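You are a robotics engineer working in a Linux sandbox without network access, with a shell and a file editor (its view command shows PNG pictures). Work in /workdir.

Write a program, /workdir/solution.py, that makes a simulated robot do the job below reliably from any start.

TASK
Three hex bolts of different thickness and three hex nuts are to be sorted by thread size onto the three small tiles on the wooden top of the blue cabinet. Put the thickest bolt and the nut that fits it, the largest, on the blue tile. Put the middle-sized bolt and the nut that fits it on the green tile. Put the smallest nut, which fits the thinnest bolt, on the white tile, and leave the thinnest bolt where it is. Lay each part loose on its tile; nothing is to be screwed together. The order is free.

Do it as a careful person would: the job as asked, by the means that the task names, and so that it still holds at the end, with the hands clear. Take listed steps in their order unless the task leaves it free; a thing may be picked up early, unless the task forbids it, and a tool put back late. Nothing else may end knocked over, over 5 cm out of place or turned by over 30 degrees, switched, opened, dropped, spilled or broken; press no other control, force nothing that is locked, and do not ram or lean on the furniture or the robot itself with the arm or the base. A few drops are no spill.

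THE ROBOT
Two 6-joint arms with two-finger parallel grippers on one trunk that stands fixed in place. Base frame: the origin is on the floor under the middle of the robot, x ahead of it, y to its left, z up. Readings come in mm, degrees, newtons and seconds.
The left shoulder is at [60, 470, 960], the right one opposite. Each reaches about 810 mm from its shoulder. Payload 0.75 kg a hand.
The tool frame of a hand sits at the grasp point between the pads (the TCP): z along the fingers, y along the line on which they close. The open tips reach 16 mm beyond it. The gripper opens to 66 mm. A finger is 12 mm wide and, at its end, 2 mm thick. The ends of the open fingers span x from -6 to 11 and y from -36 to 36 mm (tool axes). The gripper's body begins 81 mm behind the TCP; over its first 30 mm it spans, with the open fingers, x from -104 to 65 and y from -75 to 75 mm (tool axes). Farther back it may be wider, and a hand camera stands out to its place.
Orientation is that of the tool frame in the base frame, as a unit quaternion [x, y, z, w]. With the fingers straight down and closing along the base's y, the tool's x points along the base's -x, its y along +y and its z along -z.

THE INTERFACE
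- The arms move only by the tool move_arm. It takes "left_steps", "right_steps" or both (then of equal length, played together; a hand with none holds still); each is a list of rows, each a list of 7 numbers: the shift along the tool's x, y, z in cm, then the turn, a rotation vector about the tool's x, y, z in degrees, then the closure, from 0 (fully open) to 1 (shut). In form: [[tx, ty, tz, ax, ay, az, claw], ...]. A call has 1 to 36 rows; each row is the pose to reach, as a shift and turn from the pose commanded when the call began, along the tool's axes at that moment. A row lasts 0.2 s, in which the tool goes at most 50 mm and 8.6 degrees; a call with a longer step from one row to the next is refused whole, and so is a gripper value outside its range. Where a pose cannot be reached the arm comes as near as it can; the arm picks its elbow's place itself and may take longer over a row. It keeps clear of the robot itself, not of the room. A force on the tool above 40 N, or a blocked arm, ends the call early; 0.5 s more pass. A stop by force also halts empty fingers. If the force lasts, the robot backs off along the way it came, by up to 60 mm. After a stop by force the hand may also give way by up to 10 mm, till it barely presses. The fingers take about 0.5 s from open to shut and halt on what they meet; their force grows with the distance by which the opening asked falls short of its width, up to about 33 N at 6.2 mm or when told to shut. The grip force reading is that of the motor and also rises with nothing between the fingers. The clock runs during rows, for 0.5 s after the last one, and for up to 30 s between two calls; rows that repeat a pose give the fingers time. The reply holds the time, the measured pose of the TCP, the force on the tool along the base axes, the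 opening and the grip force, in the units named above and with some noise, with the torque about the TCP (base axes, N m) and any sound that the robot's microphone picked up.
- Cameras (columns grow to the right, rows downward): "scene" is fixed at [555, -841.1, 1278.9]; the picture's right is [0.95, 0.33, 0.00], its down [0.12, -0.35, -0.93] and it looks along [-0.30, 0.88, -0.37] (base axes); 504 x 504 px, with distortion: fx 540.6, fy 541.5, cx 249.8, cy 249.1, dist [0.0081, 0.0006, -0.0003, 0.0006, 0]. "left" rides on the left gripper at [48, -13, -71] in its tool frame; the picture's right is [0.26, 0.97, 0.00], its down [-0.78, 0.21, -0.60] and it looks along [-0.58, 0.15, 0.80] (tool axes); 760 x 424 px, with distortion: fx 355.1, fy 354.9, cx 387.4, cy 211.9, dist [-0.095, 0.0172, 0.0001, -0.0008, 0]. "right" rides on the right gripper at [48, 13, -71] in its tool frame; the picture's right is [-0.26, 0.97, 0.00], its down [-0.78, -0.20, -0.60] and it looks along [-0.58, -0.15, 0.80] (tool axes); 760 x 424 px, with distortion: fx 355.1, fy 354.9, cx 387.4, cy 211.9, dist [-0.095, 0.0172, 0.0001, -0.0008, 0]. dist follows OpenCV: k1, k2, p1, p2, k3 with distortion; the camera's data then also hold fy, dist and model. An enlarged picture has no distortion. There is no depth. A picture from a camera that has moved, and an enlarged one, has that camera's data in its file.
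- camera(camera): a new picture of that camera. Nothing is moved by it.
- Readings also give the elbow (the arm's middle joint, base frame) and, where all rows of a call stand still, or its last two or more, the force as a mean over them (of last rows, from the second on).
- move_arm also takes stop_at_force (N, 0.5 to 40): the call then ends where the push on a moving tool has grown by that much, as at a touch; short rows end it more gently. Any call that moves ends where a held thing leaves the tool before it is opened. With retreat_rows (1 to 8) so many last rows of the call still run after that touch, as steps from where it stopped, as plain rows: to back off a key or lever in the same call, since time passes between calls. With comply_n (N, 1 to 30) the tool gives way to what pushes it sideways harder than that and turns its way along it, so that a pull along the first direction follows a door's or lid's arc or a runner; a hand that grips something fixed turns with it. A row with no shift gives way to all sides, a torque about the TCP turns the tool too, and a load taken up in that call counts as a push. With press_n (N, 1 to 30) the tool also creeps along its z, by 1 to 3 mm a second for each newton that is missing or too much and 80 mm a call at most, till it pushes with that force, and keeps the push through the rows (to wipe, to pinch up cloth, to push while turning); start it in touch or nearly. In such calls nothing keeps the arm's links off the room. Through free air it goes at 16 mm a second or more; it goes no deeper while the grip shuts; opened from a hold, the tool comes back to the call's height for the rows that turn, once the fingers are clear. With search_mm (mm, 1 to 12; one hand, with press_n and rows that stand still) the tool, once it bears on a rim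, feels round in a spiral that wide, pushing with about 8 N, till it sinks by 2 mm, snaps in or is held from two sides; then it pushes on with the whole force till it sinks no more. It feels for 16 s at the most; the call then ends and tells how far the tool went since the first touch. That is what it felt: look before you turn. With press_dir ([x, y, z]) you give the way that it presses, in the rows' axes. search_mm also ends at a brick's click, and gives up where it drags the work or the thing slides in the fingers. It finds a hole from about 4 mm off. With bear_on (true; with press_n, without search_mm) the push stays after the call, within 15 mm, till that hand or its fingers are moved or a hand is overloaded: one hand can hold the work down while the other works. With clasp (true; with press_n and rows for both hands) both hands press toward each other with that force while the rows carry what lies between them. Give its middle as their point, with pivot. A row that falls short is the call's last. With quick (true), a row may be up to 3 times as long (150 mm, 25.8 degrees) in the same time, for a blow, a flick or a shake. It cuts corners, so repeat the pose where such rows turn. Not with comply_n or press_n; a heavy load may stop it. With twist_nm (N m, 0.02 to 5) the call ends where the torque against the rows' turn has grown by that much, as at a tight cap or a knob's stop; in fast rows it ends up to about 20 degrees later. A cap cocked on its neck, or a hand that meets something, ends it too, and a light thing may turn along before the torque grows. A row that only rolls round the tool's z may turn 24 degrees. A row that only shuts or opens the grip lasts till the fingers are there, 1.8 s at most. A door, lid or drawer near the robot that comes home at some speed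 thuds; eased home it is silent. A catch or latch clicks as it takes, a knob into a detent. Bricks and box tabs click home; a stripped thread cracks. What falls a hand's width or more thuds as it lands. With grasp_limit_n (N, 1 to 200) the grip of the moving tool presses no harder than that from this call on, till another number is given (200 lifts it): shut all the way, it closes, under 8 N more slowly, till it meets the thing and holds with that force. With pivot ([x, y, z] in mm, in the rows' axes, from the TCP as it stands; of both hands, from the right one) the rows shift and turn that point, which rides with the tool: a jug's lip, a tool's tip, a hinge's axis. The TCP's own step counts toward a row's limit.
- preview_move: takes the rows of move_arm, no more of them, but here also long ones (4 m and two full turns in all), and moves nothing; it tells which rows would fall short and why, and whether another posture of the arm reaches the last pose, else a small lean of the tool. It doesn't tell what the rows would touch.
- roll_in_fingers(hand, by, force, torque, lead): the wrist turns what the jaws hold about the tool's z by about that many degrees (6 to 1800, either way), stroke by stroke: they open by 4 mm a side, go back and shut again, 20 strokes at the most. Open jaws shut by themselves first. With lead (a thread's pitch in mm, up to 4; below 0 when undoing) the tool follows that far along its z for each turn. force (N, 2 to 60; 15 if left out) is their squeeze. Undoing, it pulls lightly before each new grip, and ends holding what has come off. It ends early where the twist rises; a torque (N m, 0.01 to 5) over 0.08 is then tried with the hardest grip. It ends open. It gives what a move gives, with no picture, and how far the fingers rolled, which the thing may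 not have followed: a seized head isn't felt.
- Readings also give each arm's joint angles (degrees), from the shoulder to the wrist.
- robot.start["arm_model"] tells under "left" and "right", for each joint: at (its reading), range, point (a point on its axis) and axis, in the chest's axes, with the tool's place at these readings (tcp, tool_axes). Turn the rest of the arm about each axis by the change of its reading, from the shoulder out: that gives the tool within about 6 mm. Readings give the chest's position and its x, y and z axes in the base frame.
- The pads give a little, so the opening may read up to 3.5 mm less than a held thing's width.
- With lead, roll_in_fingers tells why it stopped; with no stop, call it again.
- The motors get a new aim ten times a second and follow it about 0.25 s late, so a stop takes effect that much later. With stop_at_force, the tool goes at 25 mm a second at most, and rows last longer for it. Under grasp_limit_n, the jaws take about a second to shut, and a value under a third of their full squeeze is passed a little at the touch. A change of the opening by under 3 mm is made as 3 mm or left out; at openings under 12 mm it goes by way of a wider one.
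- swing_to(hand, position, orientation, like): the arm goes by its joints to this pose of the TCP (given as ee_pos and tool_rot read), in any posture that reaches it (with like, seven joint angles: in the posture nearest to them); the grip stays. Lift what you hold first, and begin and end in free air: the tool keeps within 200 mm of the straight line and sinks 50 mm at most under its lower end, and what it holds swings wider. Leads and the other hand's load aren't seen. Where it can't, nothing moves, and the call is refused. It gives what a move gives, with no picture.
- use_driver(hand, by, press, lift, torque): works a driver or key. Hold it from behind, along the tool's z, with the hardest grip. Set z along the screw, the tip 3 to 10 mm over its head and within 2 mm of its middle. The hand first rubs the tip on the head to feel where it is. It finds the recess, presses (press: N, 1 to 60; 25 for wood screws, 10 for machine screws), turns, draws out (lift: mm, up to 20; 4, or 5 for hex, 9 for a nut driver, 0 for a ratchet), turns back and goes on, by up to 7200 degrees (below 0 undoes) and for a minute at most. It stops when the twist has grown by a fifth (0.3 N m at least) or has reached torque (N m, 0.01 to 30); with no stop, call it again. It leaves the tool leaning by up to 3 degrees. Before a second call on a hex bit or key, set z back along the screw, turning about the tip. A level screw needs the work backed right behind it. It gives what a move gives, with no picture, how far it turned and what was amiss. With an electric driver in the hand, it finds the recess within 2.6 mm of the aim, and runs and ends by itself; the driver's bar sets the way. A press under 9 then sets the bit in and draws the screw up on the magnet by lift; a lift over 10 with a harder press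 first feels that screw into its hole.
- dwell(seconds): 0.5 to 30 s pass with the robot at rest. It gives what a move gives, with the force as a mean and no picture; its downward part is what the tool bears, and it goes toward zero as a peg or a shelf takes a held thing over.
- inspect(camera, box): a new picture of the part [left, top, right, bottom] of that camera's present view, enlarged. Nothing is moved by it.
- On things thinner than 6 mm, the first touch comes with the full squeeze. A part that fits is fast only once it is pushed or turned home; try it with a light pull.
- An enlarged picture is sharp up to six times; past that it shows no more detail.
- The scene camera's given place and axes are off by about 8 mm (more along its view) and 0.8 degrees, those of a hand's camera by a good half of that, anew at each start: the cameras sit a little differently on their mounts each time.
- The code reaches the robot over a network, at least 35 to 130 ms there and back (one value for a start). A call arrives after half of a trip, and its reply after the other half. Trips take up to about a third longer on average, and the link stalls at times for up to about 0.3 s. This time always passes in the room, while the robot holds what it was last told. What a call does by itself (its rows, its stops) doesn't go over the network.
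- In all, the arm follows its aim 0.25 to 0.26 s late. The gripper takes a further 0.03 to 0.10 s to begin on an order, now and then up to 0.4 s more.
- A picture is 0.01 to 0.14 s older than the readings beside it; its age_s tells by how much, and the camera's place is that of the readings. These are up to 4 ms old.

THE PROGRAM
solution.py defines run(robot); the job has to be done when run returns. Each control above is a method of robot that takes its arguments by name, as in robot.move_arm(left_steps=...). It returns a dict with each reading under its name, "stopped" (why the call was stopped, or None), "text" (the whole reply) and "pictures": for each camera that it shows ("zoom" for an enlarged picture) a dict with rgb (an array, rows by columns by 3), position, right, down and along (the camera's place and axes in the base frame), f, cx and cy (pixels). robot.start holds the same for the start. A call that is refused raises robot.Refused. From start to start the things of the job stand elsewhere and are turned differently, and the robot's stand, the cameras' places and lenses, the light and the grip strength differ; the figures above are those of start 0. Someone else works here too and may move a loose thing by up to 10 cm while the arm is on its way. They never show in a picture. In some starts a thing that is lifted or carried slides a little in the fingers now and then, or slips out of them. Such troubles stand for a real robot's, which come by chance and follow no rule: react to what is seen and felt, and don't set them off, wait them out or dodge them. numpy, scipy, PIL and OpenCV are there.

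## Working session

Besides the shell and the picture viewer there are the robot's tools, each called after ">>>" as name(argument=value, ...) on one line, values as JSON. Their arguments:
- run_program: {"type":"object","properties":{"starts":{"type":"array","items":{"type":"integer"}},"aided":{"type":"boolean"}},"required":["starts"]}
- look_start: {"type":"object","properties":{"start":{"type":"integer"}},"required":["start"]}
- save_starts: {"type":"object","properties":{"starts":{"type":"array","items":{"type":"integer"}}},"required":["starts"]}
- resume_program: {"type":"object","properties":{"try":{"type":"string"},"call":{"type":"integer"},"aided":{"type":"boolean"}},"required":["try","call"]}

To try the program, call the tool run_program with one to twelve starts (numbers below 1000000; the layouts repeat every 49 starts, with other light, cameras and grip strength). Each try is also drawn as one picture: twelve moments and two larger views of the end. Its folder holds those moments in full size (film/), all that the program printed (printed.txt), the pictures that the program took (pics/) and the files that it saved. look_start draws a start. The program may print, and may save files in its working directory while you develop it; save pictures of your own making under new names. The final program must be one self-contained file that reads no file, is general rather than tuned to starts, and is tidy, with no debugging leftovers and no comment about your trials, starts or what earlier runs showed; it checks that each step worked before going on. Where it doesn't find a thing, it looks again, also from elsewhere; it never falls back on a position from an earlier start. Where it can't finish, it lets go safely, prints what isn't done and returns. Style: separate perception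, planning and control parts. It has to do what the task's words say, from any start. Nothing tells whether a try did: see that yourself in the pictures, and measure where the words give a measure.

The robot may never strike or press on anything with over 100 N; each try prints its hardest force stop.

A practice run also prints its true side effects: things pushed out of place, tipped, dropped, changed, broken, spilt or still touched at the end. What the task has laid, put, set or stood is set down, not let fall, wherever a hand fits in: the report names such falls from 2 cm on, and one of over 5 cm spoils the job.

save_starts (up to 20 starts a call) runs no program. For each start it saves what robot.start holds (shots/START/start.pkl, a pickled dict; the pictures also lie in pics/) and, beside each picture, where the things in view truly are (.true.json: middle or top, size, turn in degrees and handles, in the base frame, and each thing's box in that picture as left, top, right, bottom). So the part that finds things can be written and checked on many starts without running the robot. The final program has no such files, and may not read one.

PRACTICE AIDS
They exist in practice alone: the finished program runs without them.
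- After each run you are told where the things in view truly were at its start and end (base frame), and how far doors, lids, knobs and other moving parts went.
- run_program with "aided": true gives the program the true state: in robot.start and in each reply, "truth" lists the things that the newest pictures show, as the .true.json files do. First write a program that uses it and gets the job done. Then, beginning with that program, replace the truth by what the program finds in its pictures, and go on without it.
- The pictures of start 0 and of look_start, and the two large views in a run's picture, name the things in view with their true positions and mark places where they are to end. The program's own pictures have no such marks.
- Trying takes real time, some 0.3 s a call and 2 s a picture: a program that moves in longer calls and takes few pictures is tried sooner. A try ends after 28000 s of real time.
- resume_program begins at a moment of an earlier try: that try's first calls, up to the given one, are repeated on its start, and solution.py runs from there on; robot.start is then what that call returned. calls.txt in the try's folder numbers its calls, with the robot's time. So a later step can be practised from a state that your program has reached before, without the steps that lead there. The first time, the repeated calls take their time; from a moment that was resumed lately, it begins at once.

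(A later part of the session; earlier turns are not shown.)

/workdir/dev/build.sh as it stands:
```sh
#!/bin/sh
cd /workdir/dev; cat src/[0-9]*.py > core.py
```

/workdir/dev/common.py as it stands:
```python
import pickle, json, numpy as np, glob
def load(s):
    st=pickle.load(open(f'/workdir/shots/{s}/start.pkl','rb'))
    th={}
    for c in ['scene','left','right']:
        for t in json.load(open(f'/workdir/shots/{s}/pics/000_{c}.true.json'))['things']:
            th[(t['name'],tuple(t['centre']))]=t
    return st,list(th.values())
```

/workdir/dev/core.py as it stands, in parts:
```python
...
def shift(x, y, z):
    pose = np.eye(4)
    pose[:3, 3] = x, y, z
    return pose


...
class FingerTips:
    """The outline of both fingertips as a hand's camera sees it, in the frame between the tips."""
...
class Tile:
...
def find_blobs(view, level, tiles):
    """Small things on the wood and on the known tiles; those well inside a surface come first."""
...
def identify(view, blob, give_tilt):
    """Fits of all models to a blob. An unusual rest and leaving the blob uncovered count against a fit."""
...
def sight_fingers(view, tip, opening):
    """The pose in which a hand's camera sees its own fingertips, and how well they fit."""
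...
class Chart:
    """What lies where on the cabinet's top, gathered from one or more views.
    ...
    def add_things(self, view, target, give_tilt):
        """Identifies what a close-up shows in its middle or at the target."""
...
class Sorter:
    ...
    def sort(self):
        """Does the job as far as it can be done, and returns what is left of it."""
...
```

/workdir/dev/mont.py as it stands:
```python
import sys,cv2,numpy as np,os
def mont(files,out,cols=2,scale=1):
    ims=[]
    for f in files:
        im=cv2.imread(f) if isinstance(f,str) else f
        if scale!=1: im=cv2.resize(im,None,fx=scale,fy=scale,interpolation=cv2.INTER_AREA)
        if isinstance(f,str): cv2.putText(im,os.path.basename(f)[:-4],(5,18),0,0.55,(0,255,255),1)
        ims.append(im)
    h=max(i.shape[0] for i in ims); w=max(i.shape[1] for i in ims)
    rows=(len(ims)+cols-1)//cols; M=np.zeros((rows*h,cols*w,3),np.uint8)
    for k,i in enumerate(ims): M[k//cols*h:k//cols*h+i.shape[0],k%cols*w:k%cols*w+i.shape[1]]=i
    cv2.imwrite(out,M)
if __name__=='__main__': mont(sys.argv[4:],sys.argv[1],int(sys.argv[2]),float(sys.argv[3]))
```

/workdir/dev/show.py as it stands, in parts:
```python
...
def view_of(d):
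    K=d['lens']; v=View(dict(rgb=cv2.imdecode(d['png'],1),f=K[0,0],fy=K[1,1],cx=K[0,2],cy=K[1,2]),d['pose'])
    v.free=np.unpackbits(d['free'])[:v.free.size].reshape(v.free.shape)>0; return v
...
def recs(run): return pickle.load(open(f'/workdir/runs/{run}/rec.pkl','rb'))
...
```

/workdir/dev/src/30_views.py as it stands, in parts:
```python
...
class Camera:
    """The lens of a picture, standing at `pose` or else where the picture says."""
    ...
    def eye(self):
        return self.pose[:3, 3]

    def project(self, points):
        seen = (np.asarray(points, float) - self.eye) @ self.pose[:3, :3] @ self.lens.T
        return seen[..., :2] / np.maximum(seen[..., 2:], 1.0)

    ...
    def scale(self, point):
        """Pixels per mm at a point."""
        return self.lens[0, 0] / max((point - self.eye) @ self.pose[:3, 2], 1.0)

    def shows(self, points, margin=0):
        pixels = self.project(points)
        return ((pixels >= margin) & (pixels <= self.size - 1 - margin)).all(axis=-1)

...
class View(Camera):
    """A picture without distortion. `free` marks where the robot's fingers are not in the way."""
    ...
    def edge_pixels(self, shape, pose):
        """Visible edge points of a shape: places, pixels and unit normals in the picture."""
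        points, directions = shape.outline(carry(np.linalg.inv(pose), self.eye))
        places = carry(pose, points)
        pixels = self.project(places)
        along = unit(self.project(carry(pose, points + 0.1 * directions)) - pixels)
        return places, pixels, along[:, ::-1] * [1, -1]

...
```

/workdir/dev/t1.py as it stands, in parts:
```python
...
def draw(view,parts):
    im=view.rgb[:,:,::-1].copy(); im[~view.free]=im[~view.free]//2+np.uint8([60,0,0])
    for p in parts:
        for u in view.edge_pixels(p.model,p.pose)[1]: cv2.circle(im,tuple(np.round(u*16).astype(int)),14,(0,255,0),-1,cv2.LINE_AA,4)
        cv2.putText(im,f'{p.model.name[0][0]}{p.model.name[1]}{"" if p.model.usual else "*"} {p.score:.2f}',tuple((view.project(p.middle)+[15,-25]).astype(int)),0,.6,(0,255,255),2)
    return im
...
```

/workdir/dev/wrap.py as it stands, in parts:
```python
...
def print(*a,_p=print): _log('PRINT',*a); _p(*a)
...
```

View /workdir/dev/v/m.png

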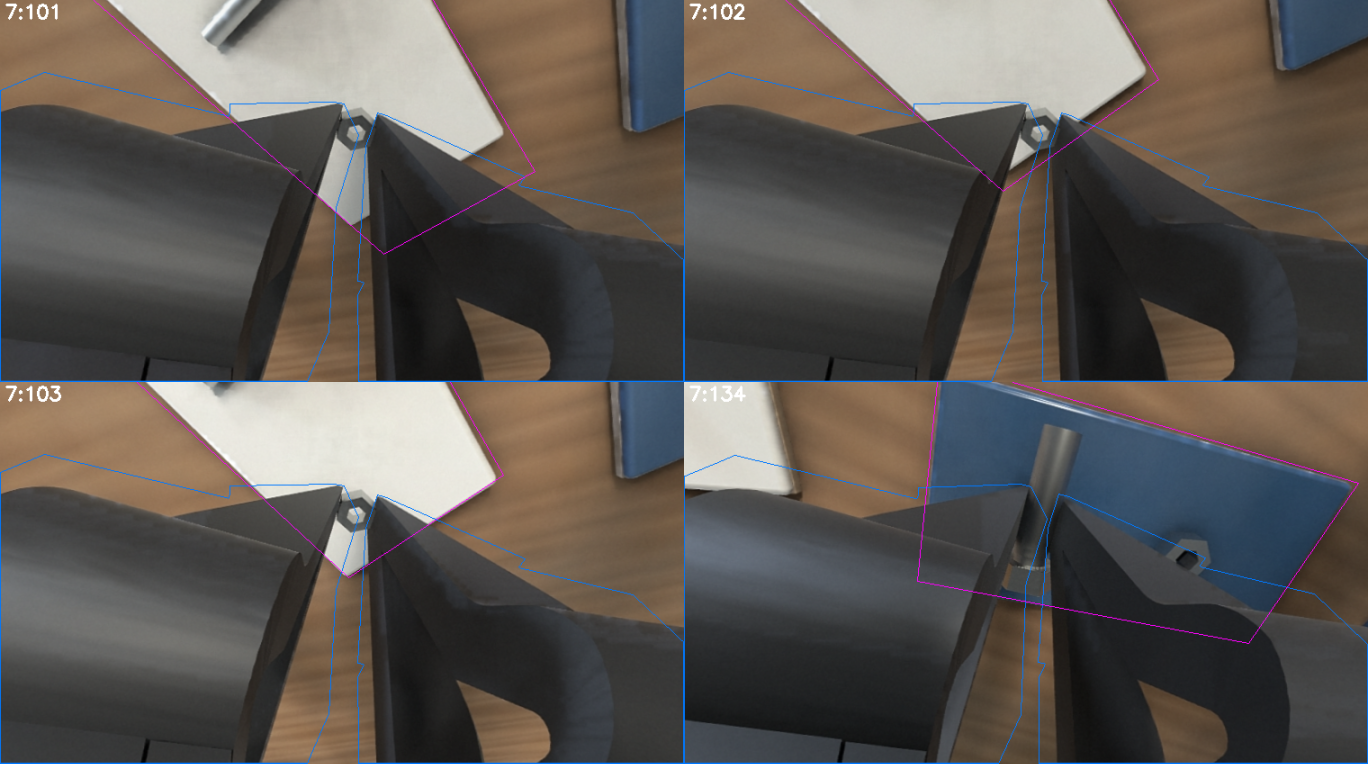

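```bash
cd /workdir; cat dev/t1.py | head -40; cat dev/fing.py | head -40; cat runs/007_start7/pics/031_left.json; echo; ls runs/007_start1/pics | grep -E "left|right" | grep png; grep -v "zoom.*\[\]$" runs/007_start1/trace.txt | grep -v "  mv\|TRUTH" | head -60 | cut -c1-220
```

```text
import pickle,time,sys
from core import *
from mont import mont
np.set_printoptions(suppress=True,precision=1,linewidth=200,floatmode='fixed',sign=' ')
def draw(view,parts):
    im=view.rgb[:,:,::-1].copy(); im[~view.free]=im[~view.free]//2+np.uint8([60,0,0])
    for p in parts:
        for u in view.edge_pixels(p.model,p.pose)[1]: cv2.circle(im,tuple(np.round(u*16).astype(int)),14,(0,255,0),-1,cv2.LINE_AA,4)
        cv2.putText(im,f'{p.model.name[0][0]}{p.model.name[1]}{"" if p.model.usual else "*"} {p.score:.2f}',tuple((view.project(p.middle)+[15,-25]).astype(int)),0,.6,(0,255,255),2)
    return im
if __name__=='__main__':
  ims=[];out=[]
  for f in ['003_start2','003_start6']:
    L=pickle.load(open(f'../runs/{f}/log.pkl','rb')); T=[t for t in L[0][2]['truth'] if 'hex' in t['name']]
    for n,a,r in L:
        if 'left_ee_pos' in r: o=r
        if n!='inspect': continue
        s=a['camera']; bl=[]
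        if s!='scene':
            tip=shift(*o[s+'_ee_pos']); tip[:3,:3]=Rotation.from_quat(o[s+'_tool_rot']).as_matrix(); tip=tip@shift(0,0,16)
            bl=[carry(tip,h) for h in FingerTips(o[s+'_width']).hulls]
        v=View(r['pictures']['zoom'],None,bl)
        t=min(T,key=lambda t:np.linalg.norm(v.project(t['centre'])-v.size/2)); c=np.array(t['centre']); z=t['foot_top_z'][0]
        t0=time.time(); S=EdgeSearch(v,c,45)
        fits=[fit_part(S,m,np.r_[c[:2],z+m.middle[2]],range(0,m.symmetry,6),16,6,3 if s!='scene' else .7) for m in MODELS]
        fits.sort(key=lambda p:-p.score); b=fits[0]
        print(s,t['name'][5:],[(p.model.name[0][0]+str(p.model.name[1])+'*'*(not p.model.usual),round(float(p.score),2)) for p in fits[:3]],b.middle-c,np.degrees(b.pose[:2,2]),round(wrapped(heading(b.pose[:,0])-t['yaw'],b.model.symmetry)),round(time.time()-t0,1))
        ims.append(draw(v,[b])); out.append((s,r['pictures']['zoom'],bl,b.model.name,b.pose))
  mont(ims[6:14]+ims[22:26],'v/m.png',3,.85); pickle.dump(out,open('fits.pkl','wb'))
import pickle,numpy as np,cv2,sys
from scipy.optimize import least_squares
from scipy import ndimage as ni
from scipy.spatial.transform import Rotation as Rot
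from common import load
np.set_printoptions(suppress=True,precision=2,linewidth=200)
def und(p):
    K=np.array([[p['f'],0,p['cx']],[0,p.get('fy',p['f']),p['cy']],[0,0,1]])
    return (cv2.undistort(p['rgb'],K,p['dist']) if 'dist' in p else p['rgb']),K
V=[]
def add(key,side,o,p):
    Rt=Rot.from_quat(o[side+'_tool_rot']).as_matrix(); im,K=und(p)
    Rc=Rt.T@np.c_[p['right'],p['down'],p['along']]; c=Rt.T@(p['position']-o[side+'_ee_pos'])
    V.append(dict(key=key,side=side,im=cv2.GaussianBlur(im.astype(np.float32),(0,0),0.8),K=K,R=Rc,c=c,w=o[side+'_width']))
for s in range(20):
    st,_=load(s)
    for side in ('left','right'): add((s,side),side,st,st['pictures'][side])
M={}
for side in ('left','right'):
    vs=[v for v in V if v['side']==side]
    M[side]=(np.mean([v['R'] for v in vs],0),np.mean([v['c'] for v in vs],0)); print(M[side],np.std([v['c'] for v in vs],0))
for s,f in [(1,'002_start1'),(2,'003_start2'),(6,'003_start6')]:
    L=pickle.load(open(f'../runs/{f}/log.pkl','rb')); o=L[0][2]; seen=set()
    for n,a,r in L[1:]:
        if 'left_ee_pos' in r: o=r
        if n=='camera' and a['camera']!='scene':
            side=a['camera']; k=(side,round(o[side+'_width']))
            if k not in seen and k[1]>5: seen.add(k); add((s,side),side,o,r['pictures'][side])
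for v in V: v['R'],v['c']=M[v['side']]
def edges(g,w):
    hw,t,a,b,c,d=g
    E=[]
    for sg in (1,-1):
        A=np.array([hw,t,16.]);B=np.array([hw,0,16.]);C=np.array([-hw,0,16.])
        for P,Q,n in [(A,A+np.array([a,b,-1])*22,14),(B,C,6),(C,C+np.array([-c,d,-1])*30,14),(A,B,1)]:
            s=(np.arange(n)+1)/(n+1)
            X=P+s[:,None]*(Q-P)+[0,w/2,0]; T=np.tile(Q-P,(n,1))/np.linalg.norm(Q-P)
            E.append(np.c_[X*[1,sg,1],T*[1,sg,1]])
    E=np.vstack(E); return E[:,:3],E[:,3:]
def proj(v,X,d):
{"position": [262.5, 438.7, 1086.8], "right": [0.9379, 0.347, 0.005], "down": [0.2752, -0.7528, 0.598], "along": [0.2112, -0.5595, -0.8015], "f": 355.1, "cx": 387.4, "cy": 211.9, "fy": 354.9, "dist": [-0.095, 0.0172, 0.0001, -0.0008, 0], "model": "radial", "age_s": 0.026}
000_left.png
000_right.png
041_left.png
055_left.png
072_left.png
114_left.png
125_left.png
143_left.png
145_left.png
170_right.png
187_right.png
208_right.png
225_right.png
249_left.png
265_left.png
 10   12.1 full 0 level 884 {'blue': array([500.0, 219.0]), 'white': array([525.0,  47.0]), 'green': array([ 495.0, -131.0])}
 11   12.1   zoom 1 [543.0  38.0 896.0] [[('b6', 0.66), ('b8', 0.41)]]
 12   12.1   zoom 2 [369.0 266.0 888.0] [[('b10', 0.89), ('b8', 0.52)]]
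 14   12.1   zoom 4 [327.0  65.0 888.0] [[('n6', 0.82), ('n8*', 0.4)], [('b6', 0.44), ('b8', 0.38)]]
 15   12.1   zoom 5 [346.0  17.0 888.0] [[('b8', 0.64), ('b6', 0.42)]]
 16   12.1   zoom 6 [356.0 -46.0 888.0] [[('n8', 0.87), ('b8*', 0.44)]]
 18   12.1   zoom 8 [323.0 136.0 888.0] [[('b10*', 0.5), ('n10', 0.33)]]
 34   45.9 fingers 0.63 [-5.8  2.4  9.0]
 34   45.9 full 23 level 884 {'blue': array([500.0, 219.0]), 'white': array([525.0,  47.0]), 'green': array([ 495.0, -131.0])}
 36   45.9   zoom 25 [373.0 -74.0 888.0] [[('n8', 0.85), ('n10', 0.39)]]
 37   45.9   zoom 26 [357.0  -9.0 888.0] [[('b8', 0.74), ('b6', 0.42)]]
 38   45.9   zoom 27 [335.0  43.0 888.0] [[('n6', 0.83), ('b6', 0.4)]]
 39   45.9   zoom 28 [326.0 115.0 888.0] [[('n10', 0.75), ('n8', 0.28)]]
 42   59.4 CHART b6:0.66[539  39 892] b8:0.74[357  -8 884] b10:0.89[369 267 884] n6:0.83[335  41 884] n8:0.87[356 -45 884] n10:0.75[324 115 884] missing []
 42   59.4 PLAN b10 left | pick [369.0 267.0 884.0] facing -149 lean -10 roll 0 open 30 cost 1.6 | drop [501.0 230.0 892.0] facing -104 lean -10 roll 0 open 24 cost 0.9 blue total 2.6
 44   67.7 fingers 1.00 [-1.5 -2.0 -0.4]
 45   67.7 sight 29 b10 -> b10 0.78 d [-15.6 -14.9   2.4] yaw 3 tilt [-0.0  1.4]
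 47   70.7 sight 30 b10 -> b10 0.85 d [-2.2  3.4  0.6] yaw 0 tilt [-0.0  0.9]
 49   72.9 sight 31 b10 -> b10 0.90 d [-0.4  0.4 -0.1] yaw 0 tilt [0.1 0.9]
 53   78.3 touch [ 0.9 -0.5  0.5] origin [18.2  5.2 -3.1] tilt [ 1.2 -0.0]
 54   78.3 sight 32 b10 -> b10 0.85 d [0.2 0.2 0.0] yaw -0 tilt [0.0 0.6]
 55   80.2 grip 0 w 8.7 tip [370.1 267.7 884.9] F [ 1.5 -2.5 12.2]
 58   84.9 tile 33 blue (array([6.1, 2.8, 0.0]), 4)
 64   92.4 touch [0.8 1.2 2.3] origin [18.0  4.2 -3.3] tilt [ 1.5 -0.0]
 65   94.2 grip 24 w 23.8 tip [507.3 235.0 894.3] F [ 1.1 -1.1  4.0]
 69  103.2 full 34 level 884 {'blue': array([500.0, 219.0]), 'white': array([525.0,  47.0]), 'green': array([ 495.0, -131.0])}
 70  103.2   zoom 35 [505.0 233.0 896.0] [[('b10', 0.73), ('b6', 0.26)]]
 71  103.2   zoom 36 [543.0  38.0 896.0] [[('b6', 0.68), ('b8', 0.4)]]
 72  103.2   zoom 37 [327.0  65.0 888.0] [[('n6', 0.82), ('n8*', 0.4)], [('b6', 0.44), ('b8', 0.38)]]
 73  103.2   zoom 38 [346.0  17.0 888.0] [[('b8', 0.65), ('b6', 0.4)]]
 74  103.2   zoom 39 [356.0 -46.0 888.0] [[('n8', 0.86), ('b8*', 0.43)]]
 93  134.6 fingers 0.84 [-1.6 -2.0 -0.3]
 93  134.6 full 57 level 884 {'blue': array([500.0, 219.0]), 'white': array([525.0,  47.0]), 'green': array([ 495.0, -131.0])}
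 95  134.6   zoom 59 [354.0 -56.0 888.0] [[('n8', 0.82), ('n6', 0.43)]]
 96  134.6   zoom 60 [340.0   5.0 888.0] [[('n8*', 0.44), ('n8', 0.33)]]
 97  134.6   zoom 61 [313.0 122.0 888.0] [[('n10', 0.74), ('b10*', 0.28)]]
100  145.6 CHART b6:0.68[539  39 892] b8:0.65[346  18 884] b10:0.73[504 234 892] n6:0.82[328  66 884] n8:0.86[356 -45 884] n10:0.74[312 122 884] missing []
100  145.6 PLAN n10 left | pick [312.0 122.0 884.0] facing -125 lean 0 roll 0 open 36 cost 0.6 | drop [496.0 175.0 892.0] facing -96 lean 0 roll 0 open 30 cost 0.9 blue total 1.5
102  153.3 fingers 0.66 [-1.6 -2.0 -0.3]
103  153.3 sight 62 n10 -> n10 0.84 d [14.9 13.8  1.4] yaw 1 tilt [-1.8  0.3]
105  155.7 sight 63 n10 -> n10 0.89 d [-0.3 -0.2 -0.8] yaw -0 tilt [-0.3  0.3]
107  157.7 sight 64 n10 -> n10 0.80 d [-0.2 -0.1 -0.3] yaw 0 tilt [-0.5  0.2]
113  165.3 touch [ 2.0 -0.6  0.1] origin [  8.6 -10.9  -3.6] tilt [1.8 1.0]
114  165.3 sight 65 n10 -> n10 0.79 d [-0.0  0.1  0.5] yaw -1 tilt [ 0.9 -0.7]
115  167.2 grip 0 w 17.4 tip [314.3 121.1 883.1] F [-0.4  0.8  9.4]
118  172.2 tile 66 blue (array([ -9.8, -11.3,   0.0]), 2)
120  173.8 tile 67 blue (array([-1.7, -5.9,  0.0]), 2)
128  183.9 touch [ 0.7 -0.7  0.3] origin [ 7.3 -9.9 -4.0] tilt [1.5 0.7]
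129  185.5 grip 30.0 w 30.2 tip [488.0 156.8 892.0] F [-3.7  3.4  3.1]
133  194.5 full 68 level 884 {'blue': array([500.0, 220.0]), 'white': array([525.0,  47.0]), 'green': array([ 495.0, -131.0])}
134  194.5   zoom 69 [505.0 234.0 896.0] [[('b10', 0.71), ('b8', 0.38)]]
135  194.5   zoom 70 [497.0 170.0 896.0] [[('n10', 0.96), ('b10*', 0.64)]]
136  194.5   zoom 71 [543.0  38.0 896.0] [[('b6', 0.68), ('b8', 0.41)]]
138  194.5   zoom 73 [327.0  65.0 888.0] [[('n6', 0.82), ('n8*', 0.39)], [('b8', 0.52), ('b6', 0.42)]]
139  194.5   zoom 74 [346.0  17.0 888.0] [[('b8', 0.64), ('b6', 0.41)]]
140  194.5   zoom 75 [356.0 -46.0 888.0] [[('n8', 0.87), ('b8*', 0.43)]]
140  194.5 CHART b6:0.68[539  39 892] b8:0.64[346  18 884] b10:0.71[504 234 892] n6:0.82[328  66 884] n8:0.87[356 -45 884] n10:0.96[496 171 892] missing []
140  194.5 PLAN b8 right | pick [346.0  18.0 884.0] facing 57 lean 10 roll 0 open 28 cost 1.2 | drop [ 474.0 -139.0  892.0] facing 25 lean 10 roll 0 open 22 cost 0.0 green total 1.4
142  212.2 fingers 0.99 [-0.1  1.5  0.8]
143  212.2 sight 76 b8 -> b8 0.72 d [  0.3 -15.2  -1.5] yaw 2 tilt [-1.7  1.2]
```

```bash
cd /workdir/dev; cat > f1.py <<'E'
from t1 import *
import json,glob
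from PIL import Image
def loadpic(f):
    d=json.load(open(f[:-4]+'.json')); d['rgb']=np.array(Image.open(f).convert('RGB')); return d
def mount_of(run,side):
    s=int(run.split('start')[1])
    st=pickle.load(open(f'/workdir/shots/{s}/start.pkl','rb'))
    tip=shift(*st[side+'_ee_pos']); tip[:3,:3]=Rotation.from_quat(st[side+'_tool_rot']).as_matrix(); tip=tip@shift(0,0,16)
    return np.linalg.inv(tip)@Camera(st['pictures'][side]).pose
def fit(f):
    run=f.split('/')[-3]; side='left' if 'left' in f else 'right'
    v=View(loadpic(f),mount_of(run,side)); p,s=sight_fingers(v,np.eye(4),66.)
    im=v.rgb[:,:,::-1].copy()
    for u in v.edge_pixels(FingerTips(66),p)[1]: cv2.circle(im,tuple(np.round(u*16).astype(int)),10,(0,255,0),-1,cv2.LINE_AA,4)
    return p,s,im
if __name__=='__main__':
    ims=[]
    for f in ['007_start7/pics/031_left.png','007_start1/pics/041_left.png','007_start1/pics/055_left.png','007_start1/pics/125_left.png']:
        p,s,im=fit('../runs/'+f); print(f,p[:3,3],s); ims.append(im)
    mont(ims,'v/m2.png',2,1)
E
python3 f1.py; python3 show.py 3 0.8 007_start1 0 4 8 23 25 28
```

```text
007_start7/pics/031_left.png [ 6.4  5.0  7.5] 0.45288236971352275
007_start1/pics/041_left.png [-5.8  2.4  9.0] 0.6222969650924253
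007_start1/pics/055_left.png [-1.5 -2.1 -0.5] 0.9980059349019207
007_start1/pics/125_left.png [-1.5 -2.0 -0.4] 0.6591591134463277
```

View /workdir/dev/v/m2.png

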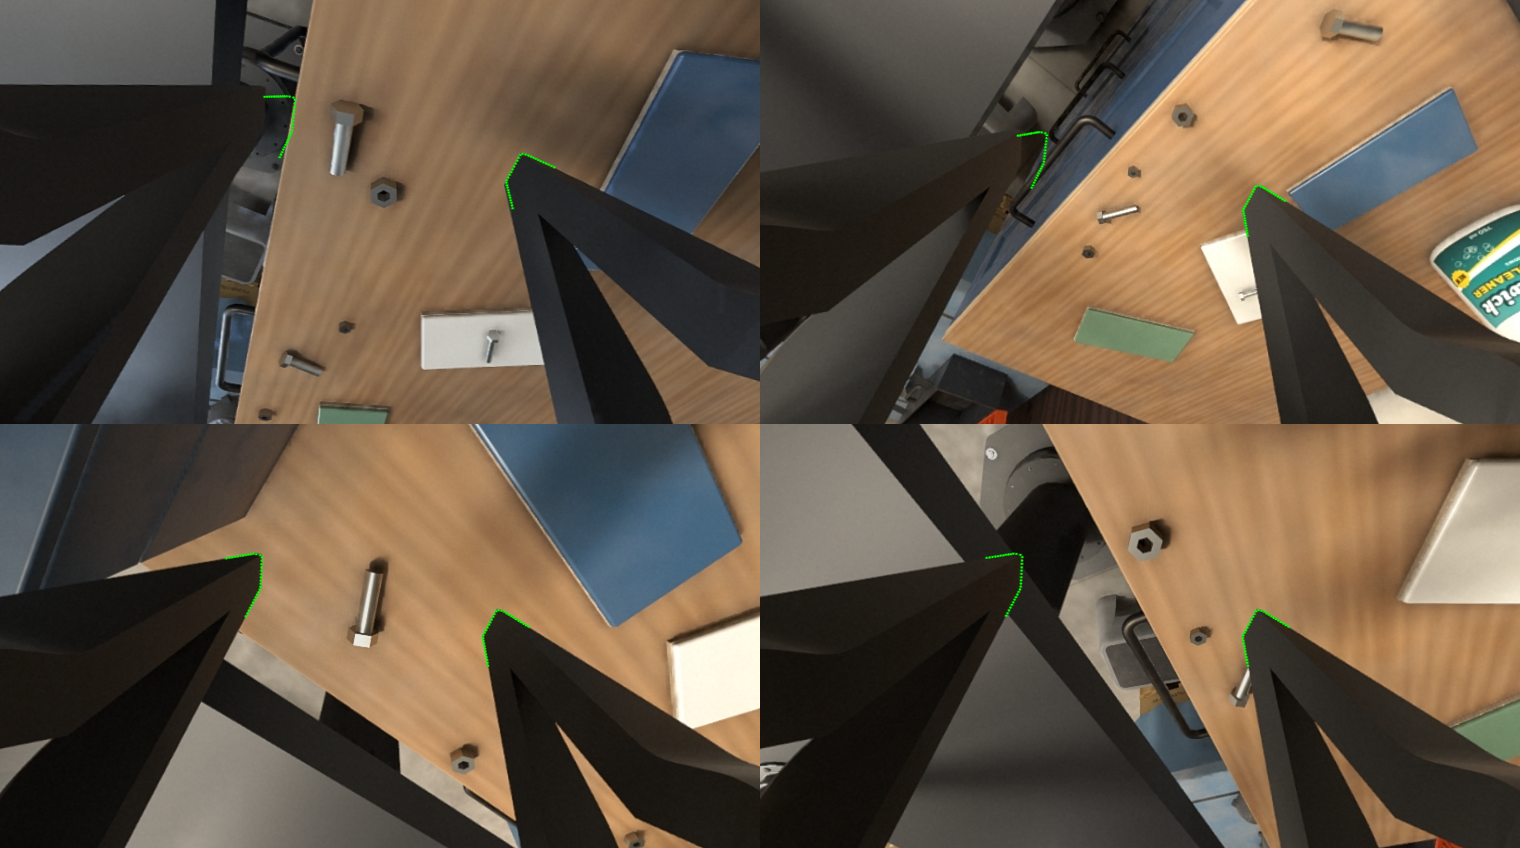

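View /workdir/dev/v/m.png

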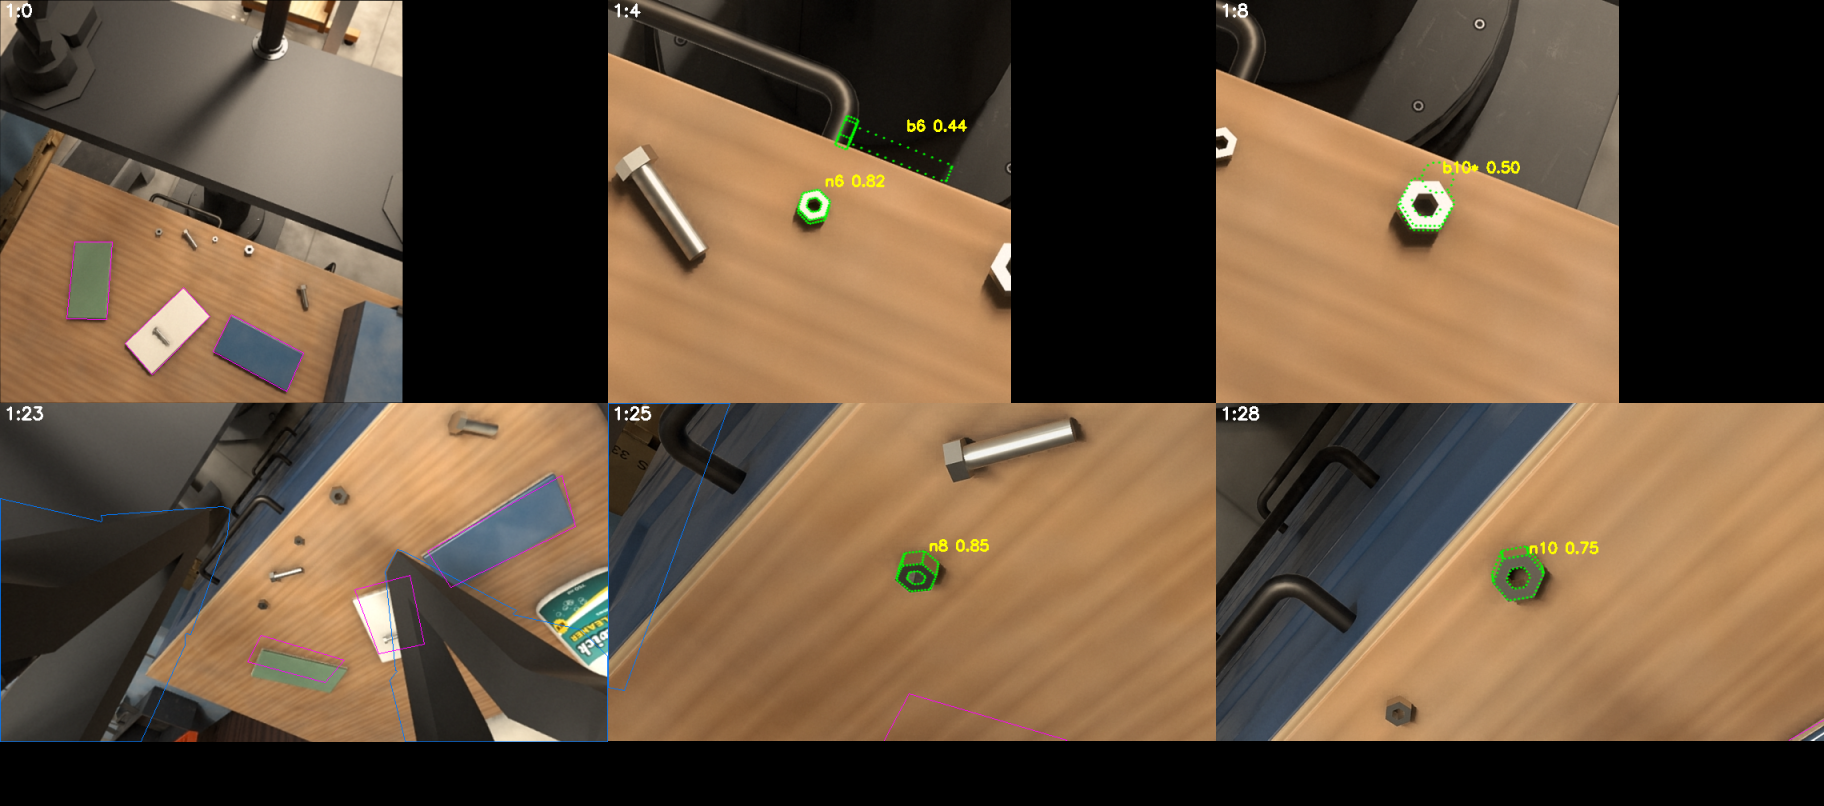

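```bash
cd /workdir/dev; cat > z1.py <<'E'
from show import *
run=sys.argv[1]; R=recs(run); ims=[]
for i in map(int,sys.argv[2:]):
    r=R[i]; v=view_of(r['view']); tiles={k:Tile(k,p) for k,p in r['tiles'].items()}
    for b in find_blobs(v,r['centre'][2],tiles):
        if not v.shows(b.middle,22*v.scale(b.middle)): continue
        fits=identify(v,b,.7)
        print(i,b.middle,round(b.area),[(p.model.name[0][0]+str(p.model.name[1])+'*'*(not p.model.usual),round(float(p.score),2)) for p in sorted(fits,key=lambda p:-p.score)[:4]])
        fits.sort(key=lambda p:-p.score)
        ims+=[cv2.cvtColor((b.evidence*255).astype(np.uint8),cv2.COLOR_GRAY2BGR),draw(v,fits[:1]),draw(v,fits[1:2])]
mont(ims,'v/m.png',3,1)
E
python3 z1.py 007_start1 8
```

```text
8 [ 323.6  136.8  887.6] 363 [('b10*', 0.5), ('n10', 0.33), ('b6', 0.28), ('b8', 0.28)]
8 [ 299.4   98.5  887.6] 164 [('b8', 0.37), ('b6', 0.36), ('b10', 0.35), ('n10', 0.02)]
```

View /workdir/dev/v/m.png

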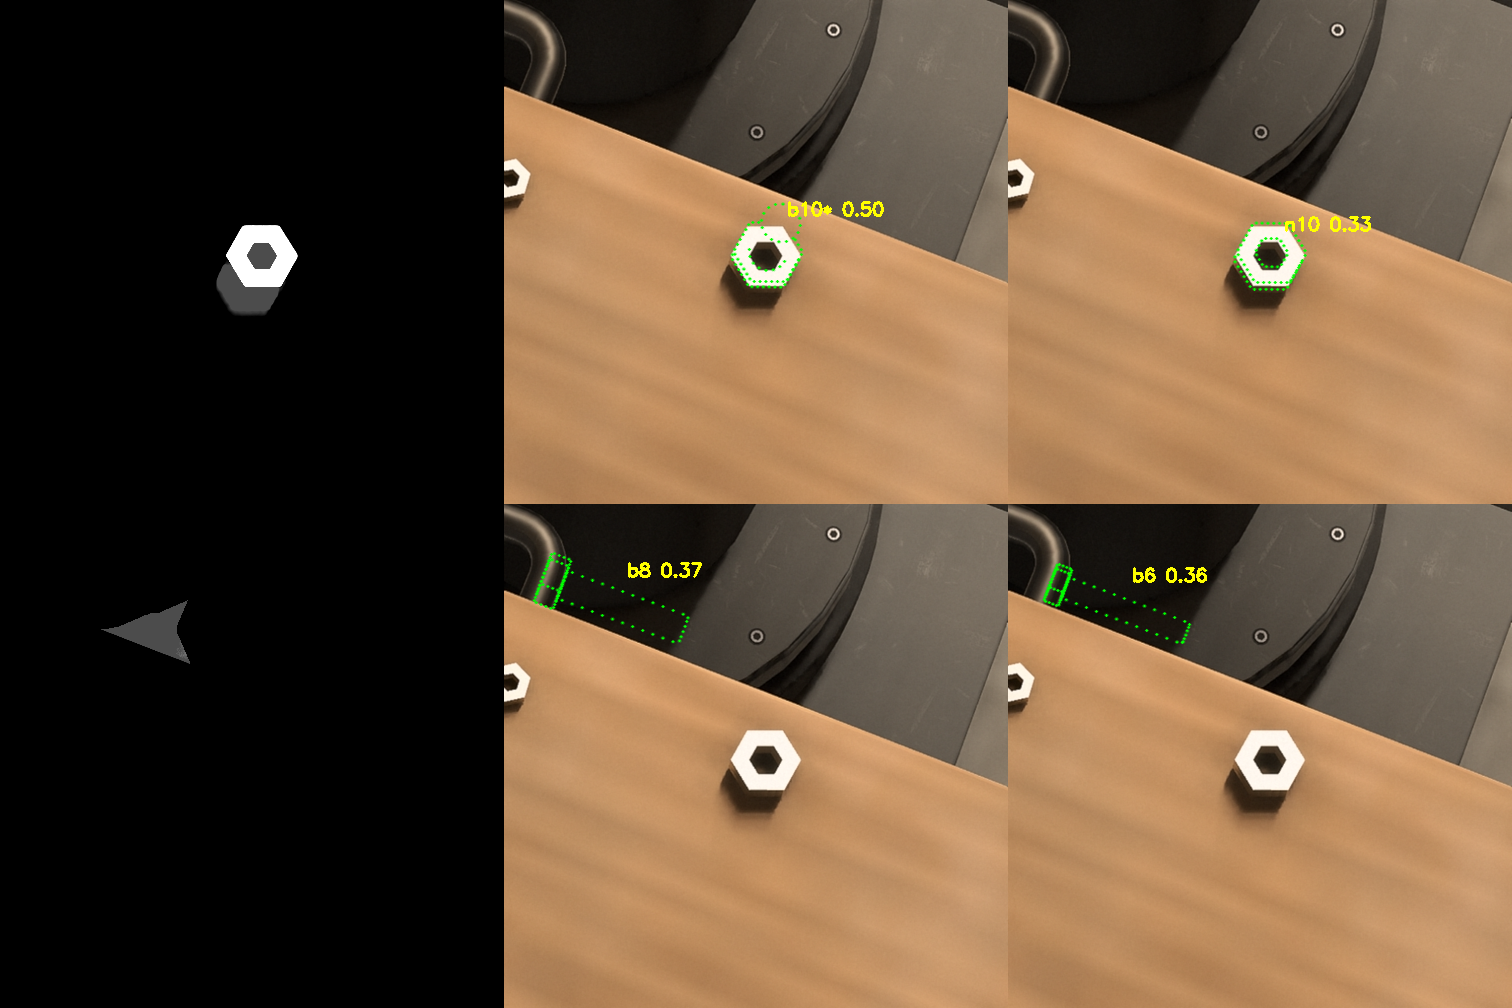

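```bash
cd /workdir/dev; cat > zset.py <<'E'
from show import *
out=[]
for run in sorted(glob.glob('/workdir/runs/*/rec.pkl')):
    run=run.split('/')[-2]
    if run<'004': continue
    seen=[];truth={}
    for i,r in enumerate(recs(run)):
        if r['kind']=='full': truth=r.get('truth',{})
        if r['kind']=='zoom' and truth:
            key=np.r_[r['target'],r['view']['pose'][:3,3]]
            if any(np.abs(key-k).max()<5 for k in seen): continue
            seen.append(key); r['truth']=truth; r['id']=f'{run}:{i}'; out.append(r)
pickle.dump(out,open('zset.pkl','wb')); print(len(out))
E
python3 zset.py
cat > zreg.py <<'E'
from show import *
from multiprocessing import Pool
cv2.setNumThreads(1)
Z=pickle.load(open('zset.pkl','rb'))
SH={'size ten hex bolt':'b10','size eight hex bolt':'b8','size six hex bolt':'b6','size ten hex nut':'n10','size eight hex nut':'n8','size six hex nut':'n6'}
nm=lambda p:p.model.name[0][0]+str(p.model.name[1])+'*'*(not p.model.usual)
def one(k):
    r=Z[k]; v=view_of(r['view']); c=Chart(r['centre'],[]); c.tiles={k:Tile(k,p) for k,p in r['tiles'].items()}
    t0=time.process_time(); c.add_things(v,r['target'],.7 if v.size[0]==v.size[1] else 3); res=[]
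    for f in c.things:
        d,n=min((np.linalg.norm(v.project(t['centre'])-v.project(f[0].middle))/v.scale(f[0].middle),SH[n]) for n,t in r['truth'].items())
        res.append((n if d<33 else None,[(nm(p),round(float(p.score),2)) for p in f[:3]]))
    return r['id'],res,time.process_time()-t0
if __name__=='__main__':
    with Pool(2) as P: O=P.map(one,range(len(Z)),8)
    pickle.dump(O,open(sys.argv[1],'wb'))
    good={}
    for i,res,t in O:
        for n,f in res:
            if n==f[0][0]:
                good.setdefault(n,[]).append((f[0][1],f[0][1]-(f[1][1] if len(f)>1 else 0)))
                if f[0][1]<.52 or good[n][-1][1]<.08: print('weak',i,f)
            else: print('WRONG',i,n,f)
    for n,g in sorted(good.items()): print(n,len(g),(100*np.percentile(g,[0,10,50],axis=0).T).round().tolist())
    print('cpu',sum(o[2] for o in O))
E
./build.sh; time python3 zreg.py z0.pkl
```

```text
240
weak 005_start4:4 [('b8', 0.56), ('b6', 0.56), ('b10', 0.34)]
WRONG 005_start4:6 n6 [('n6*', 0.45), ('n10*', 0.45), ('n8*', 0.43)]
weak 005_start4:75 [('b8', 0.44), ('b6', 0.35), ('n10*', 0.09)]
weak 005_start4:100 [('b8', 0.47), ('b6', 0.29), ('b10', 0.23)]
WRONG 006_start0:5 b6 [('b8', 0.43), ('n10', 0.33), ('n8', 0.26)]
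weak 006_start8:2 [('b8', 0.67), ('b6', 0.6), ('b10', 0.38)]
WRONG 006_start8:3 None [('n6', 0.89), ('n8', 0.45), ('b6*', 0.4)]
WRONG 006_start8:3 n10 [('b6', 0.46), ('b8', 0.24), ('b10', 0.08)]
WRONG 006_start8:27 None [('b10', 0.45), ('b10*', 0.19), ('n10', 0.12)]
WRONG 007_start1:4 n6 [('b6', 0.44), ('b8', 0.38), ('b10', 0.34)]
WRONG 007_start1:8 n10 [('b10*', 0.5), ('n10', 0.33), ('b6', 0.28)]
WRONG 007_start1:19 n10 [('b10*', 0.45), ('n10', 0.32), ('b6', 0.27)]
WRONG 007_start2:68 n6 [('b6', 0.58), ('n10', 0.28), ('b10', 0.26)]
weak 007_start3:1 [('b6', 0.5), ('n10*', 0.41), ('n8*', 0.39)]
weak 007_start5:1 [('b6', 0.51), ('n10*', 0.47), ('b8', 0.47)]
WRONG 007_start5:5 None [('b10', 0.44), ('b8', 0.39), ('b6', 0.28)]
WRONG 007_start7:9 None [('b8', 0.43), ('b10', 0.36), ('b6', 0.34)]
b10 27 [[59.0, 69.0, 77.0], [15.0, 28.0, 37.0]]
b6 17 [[50.0, 55.0, 65.0], [4.0, 13.0, 25.0]]
b8 30 [[44.0, 59.0, 69.0], [0.0, 13.0, 24.0]]
n10 25 [[68.0, 73.0, 80.0], [32.0, 41.0, 46.0]]
n6 22 [[55.0, 71.0, 82.0], [20.0, 31.0, 40.0]]
n8 25 [[59.0, 71.0, 83.0], [29.0, 35.0, 43.0]]
cpu 321.21767195300004
real	2m51.188s
user	5m21.750s
sys	0m3.815s
```

```bash
cd /workdir/dev; python3 show.py 4 0.9 005_start4 4 6 75 100 006_start0 5 006_start8 3 27 007_start2 68 007_start3 1 007_start5 1 5 007_start7 9
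```

```text
(no output)
```

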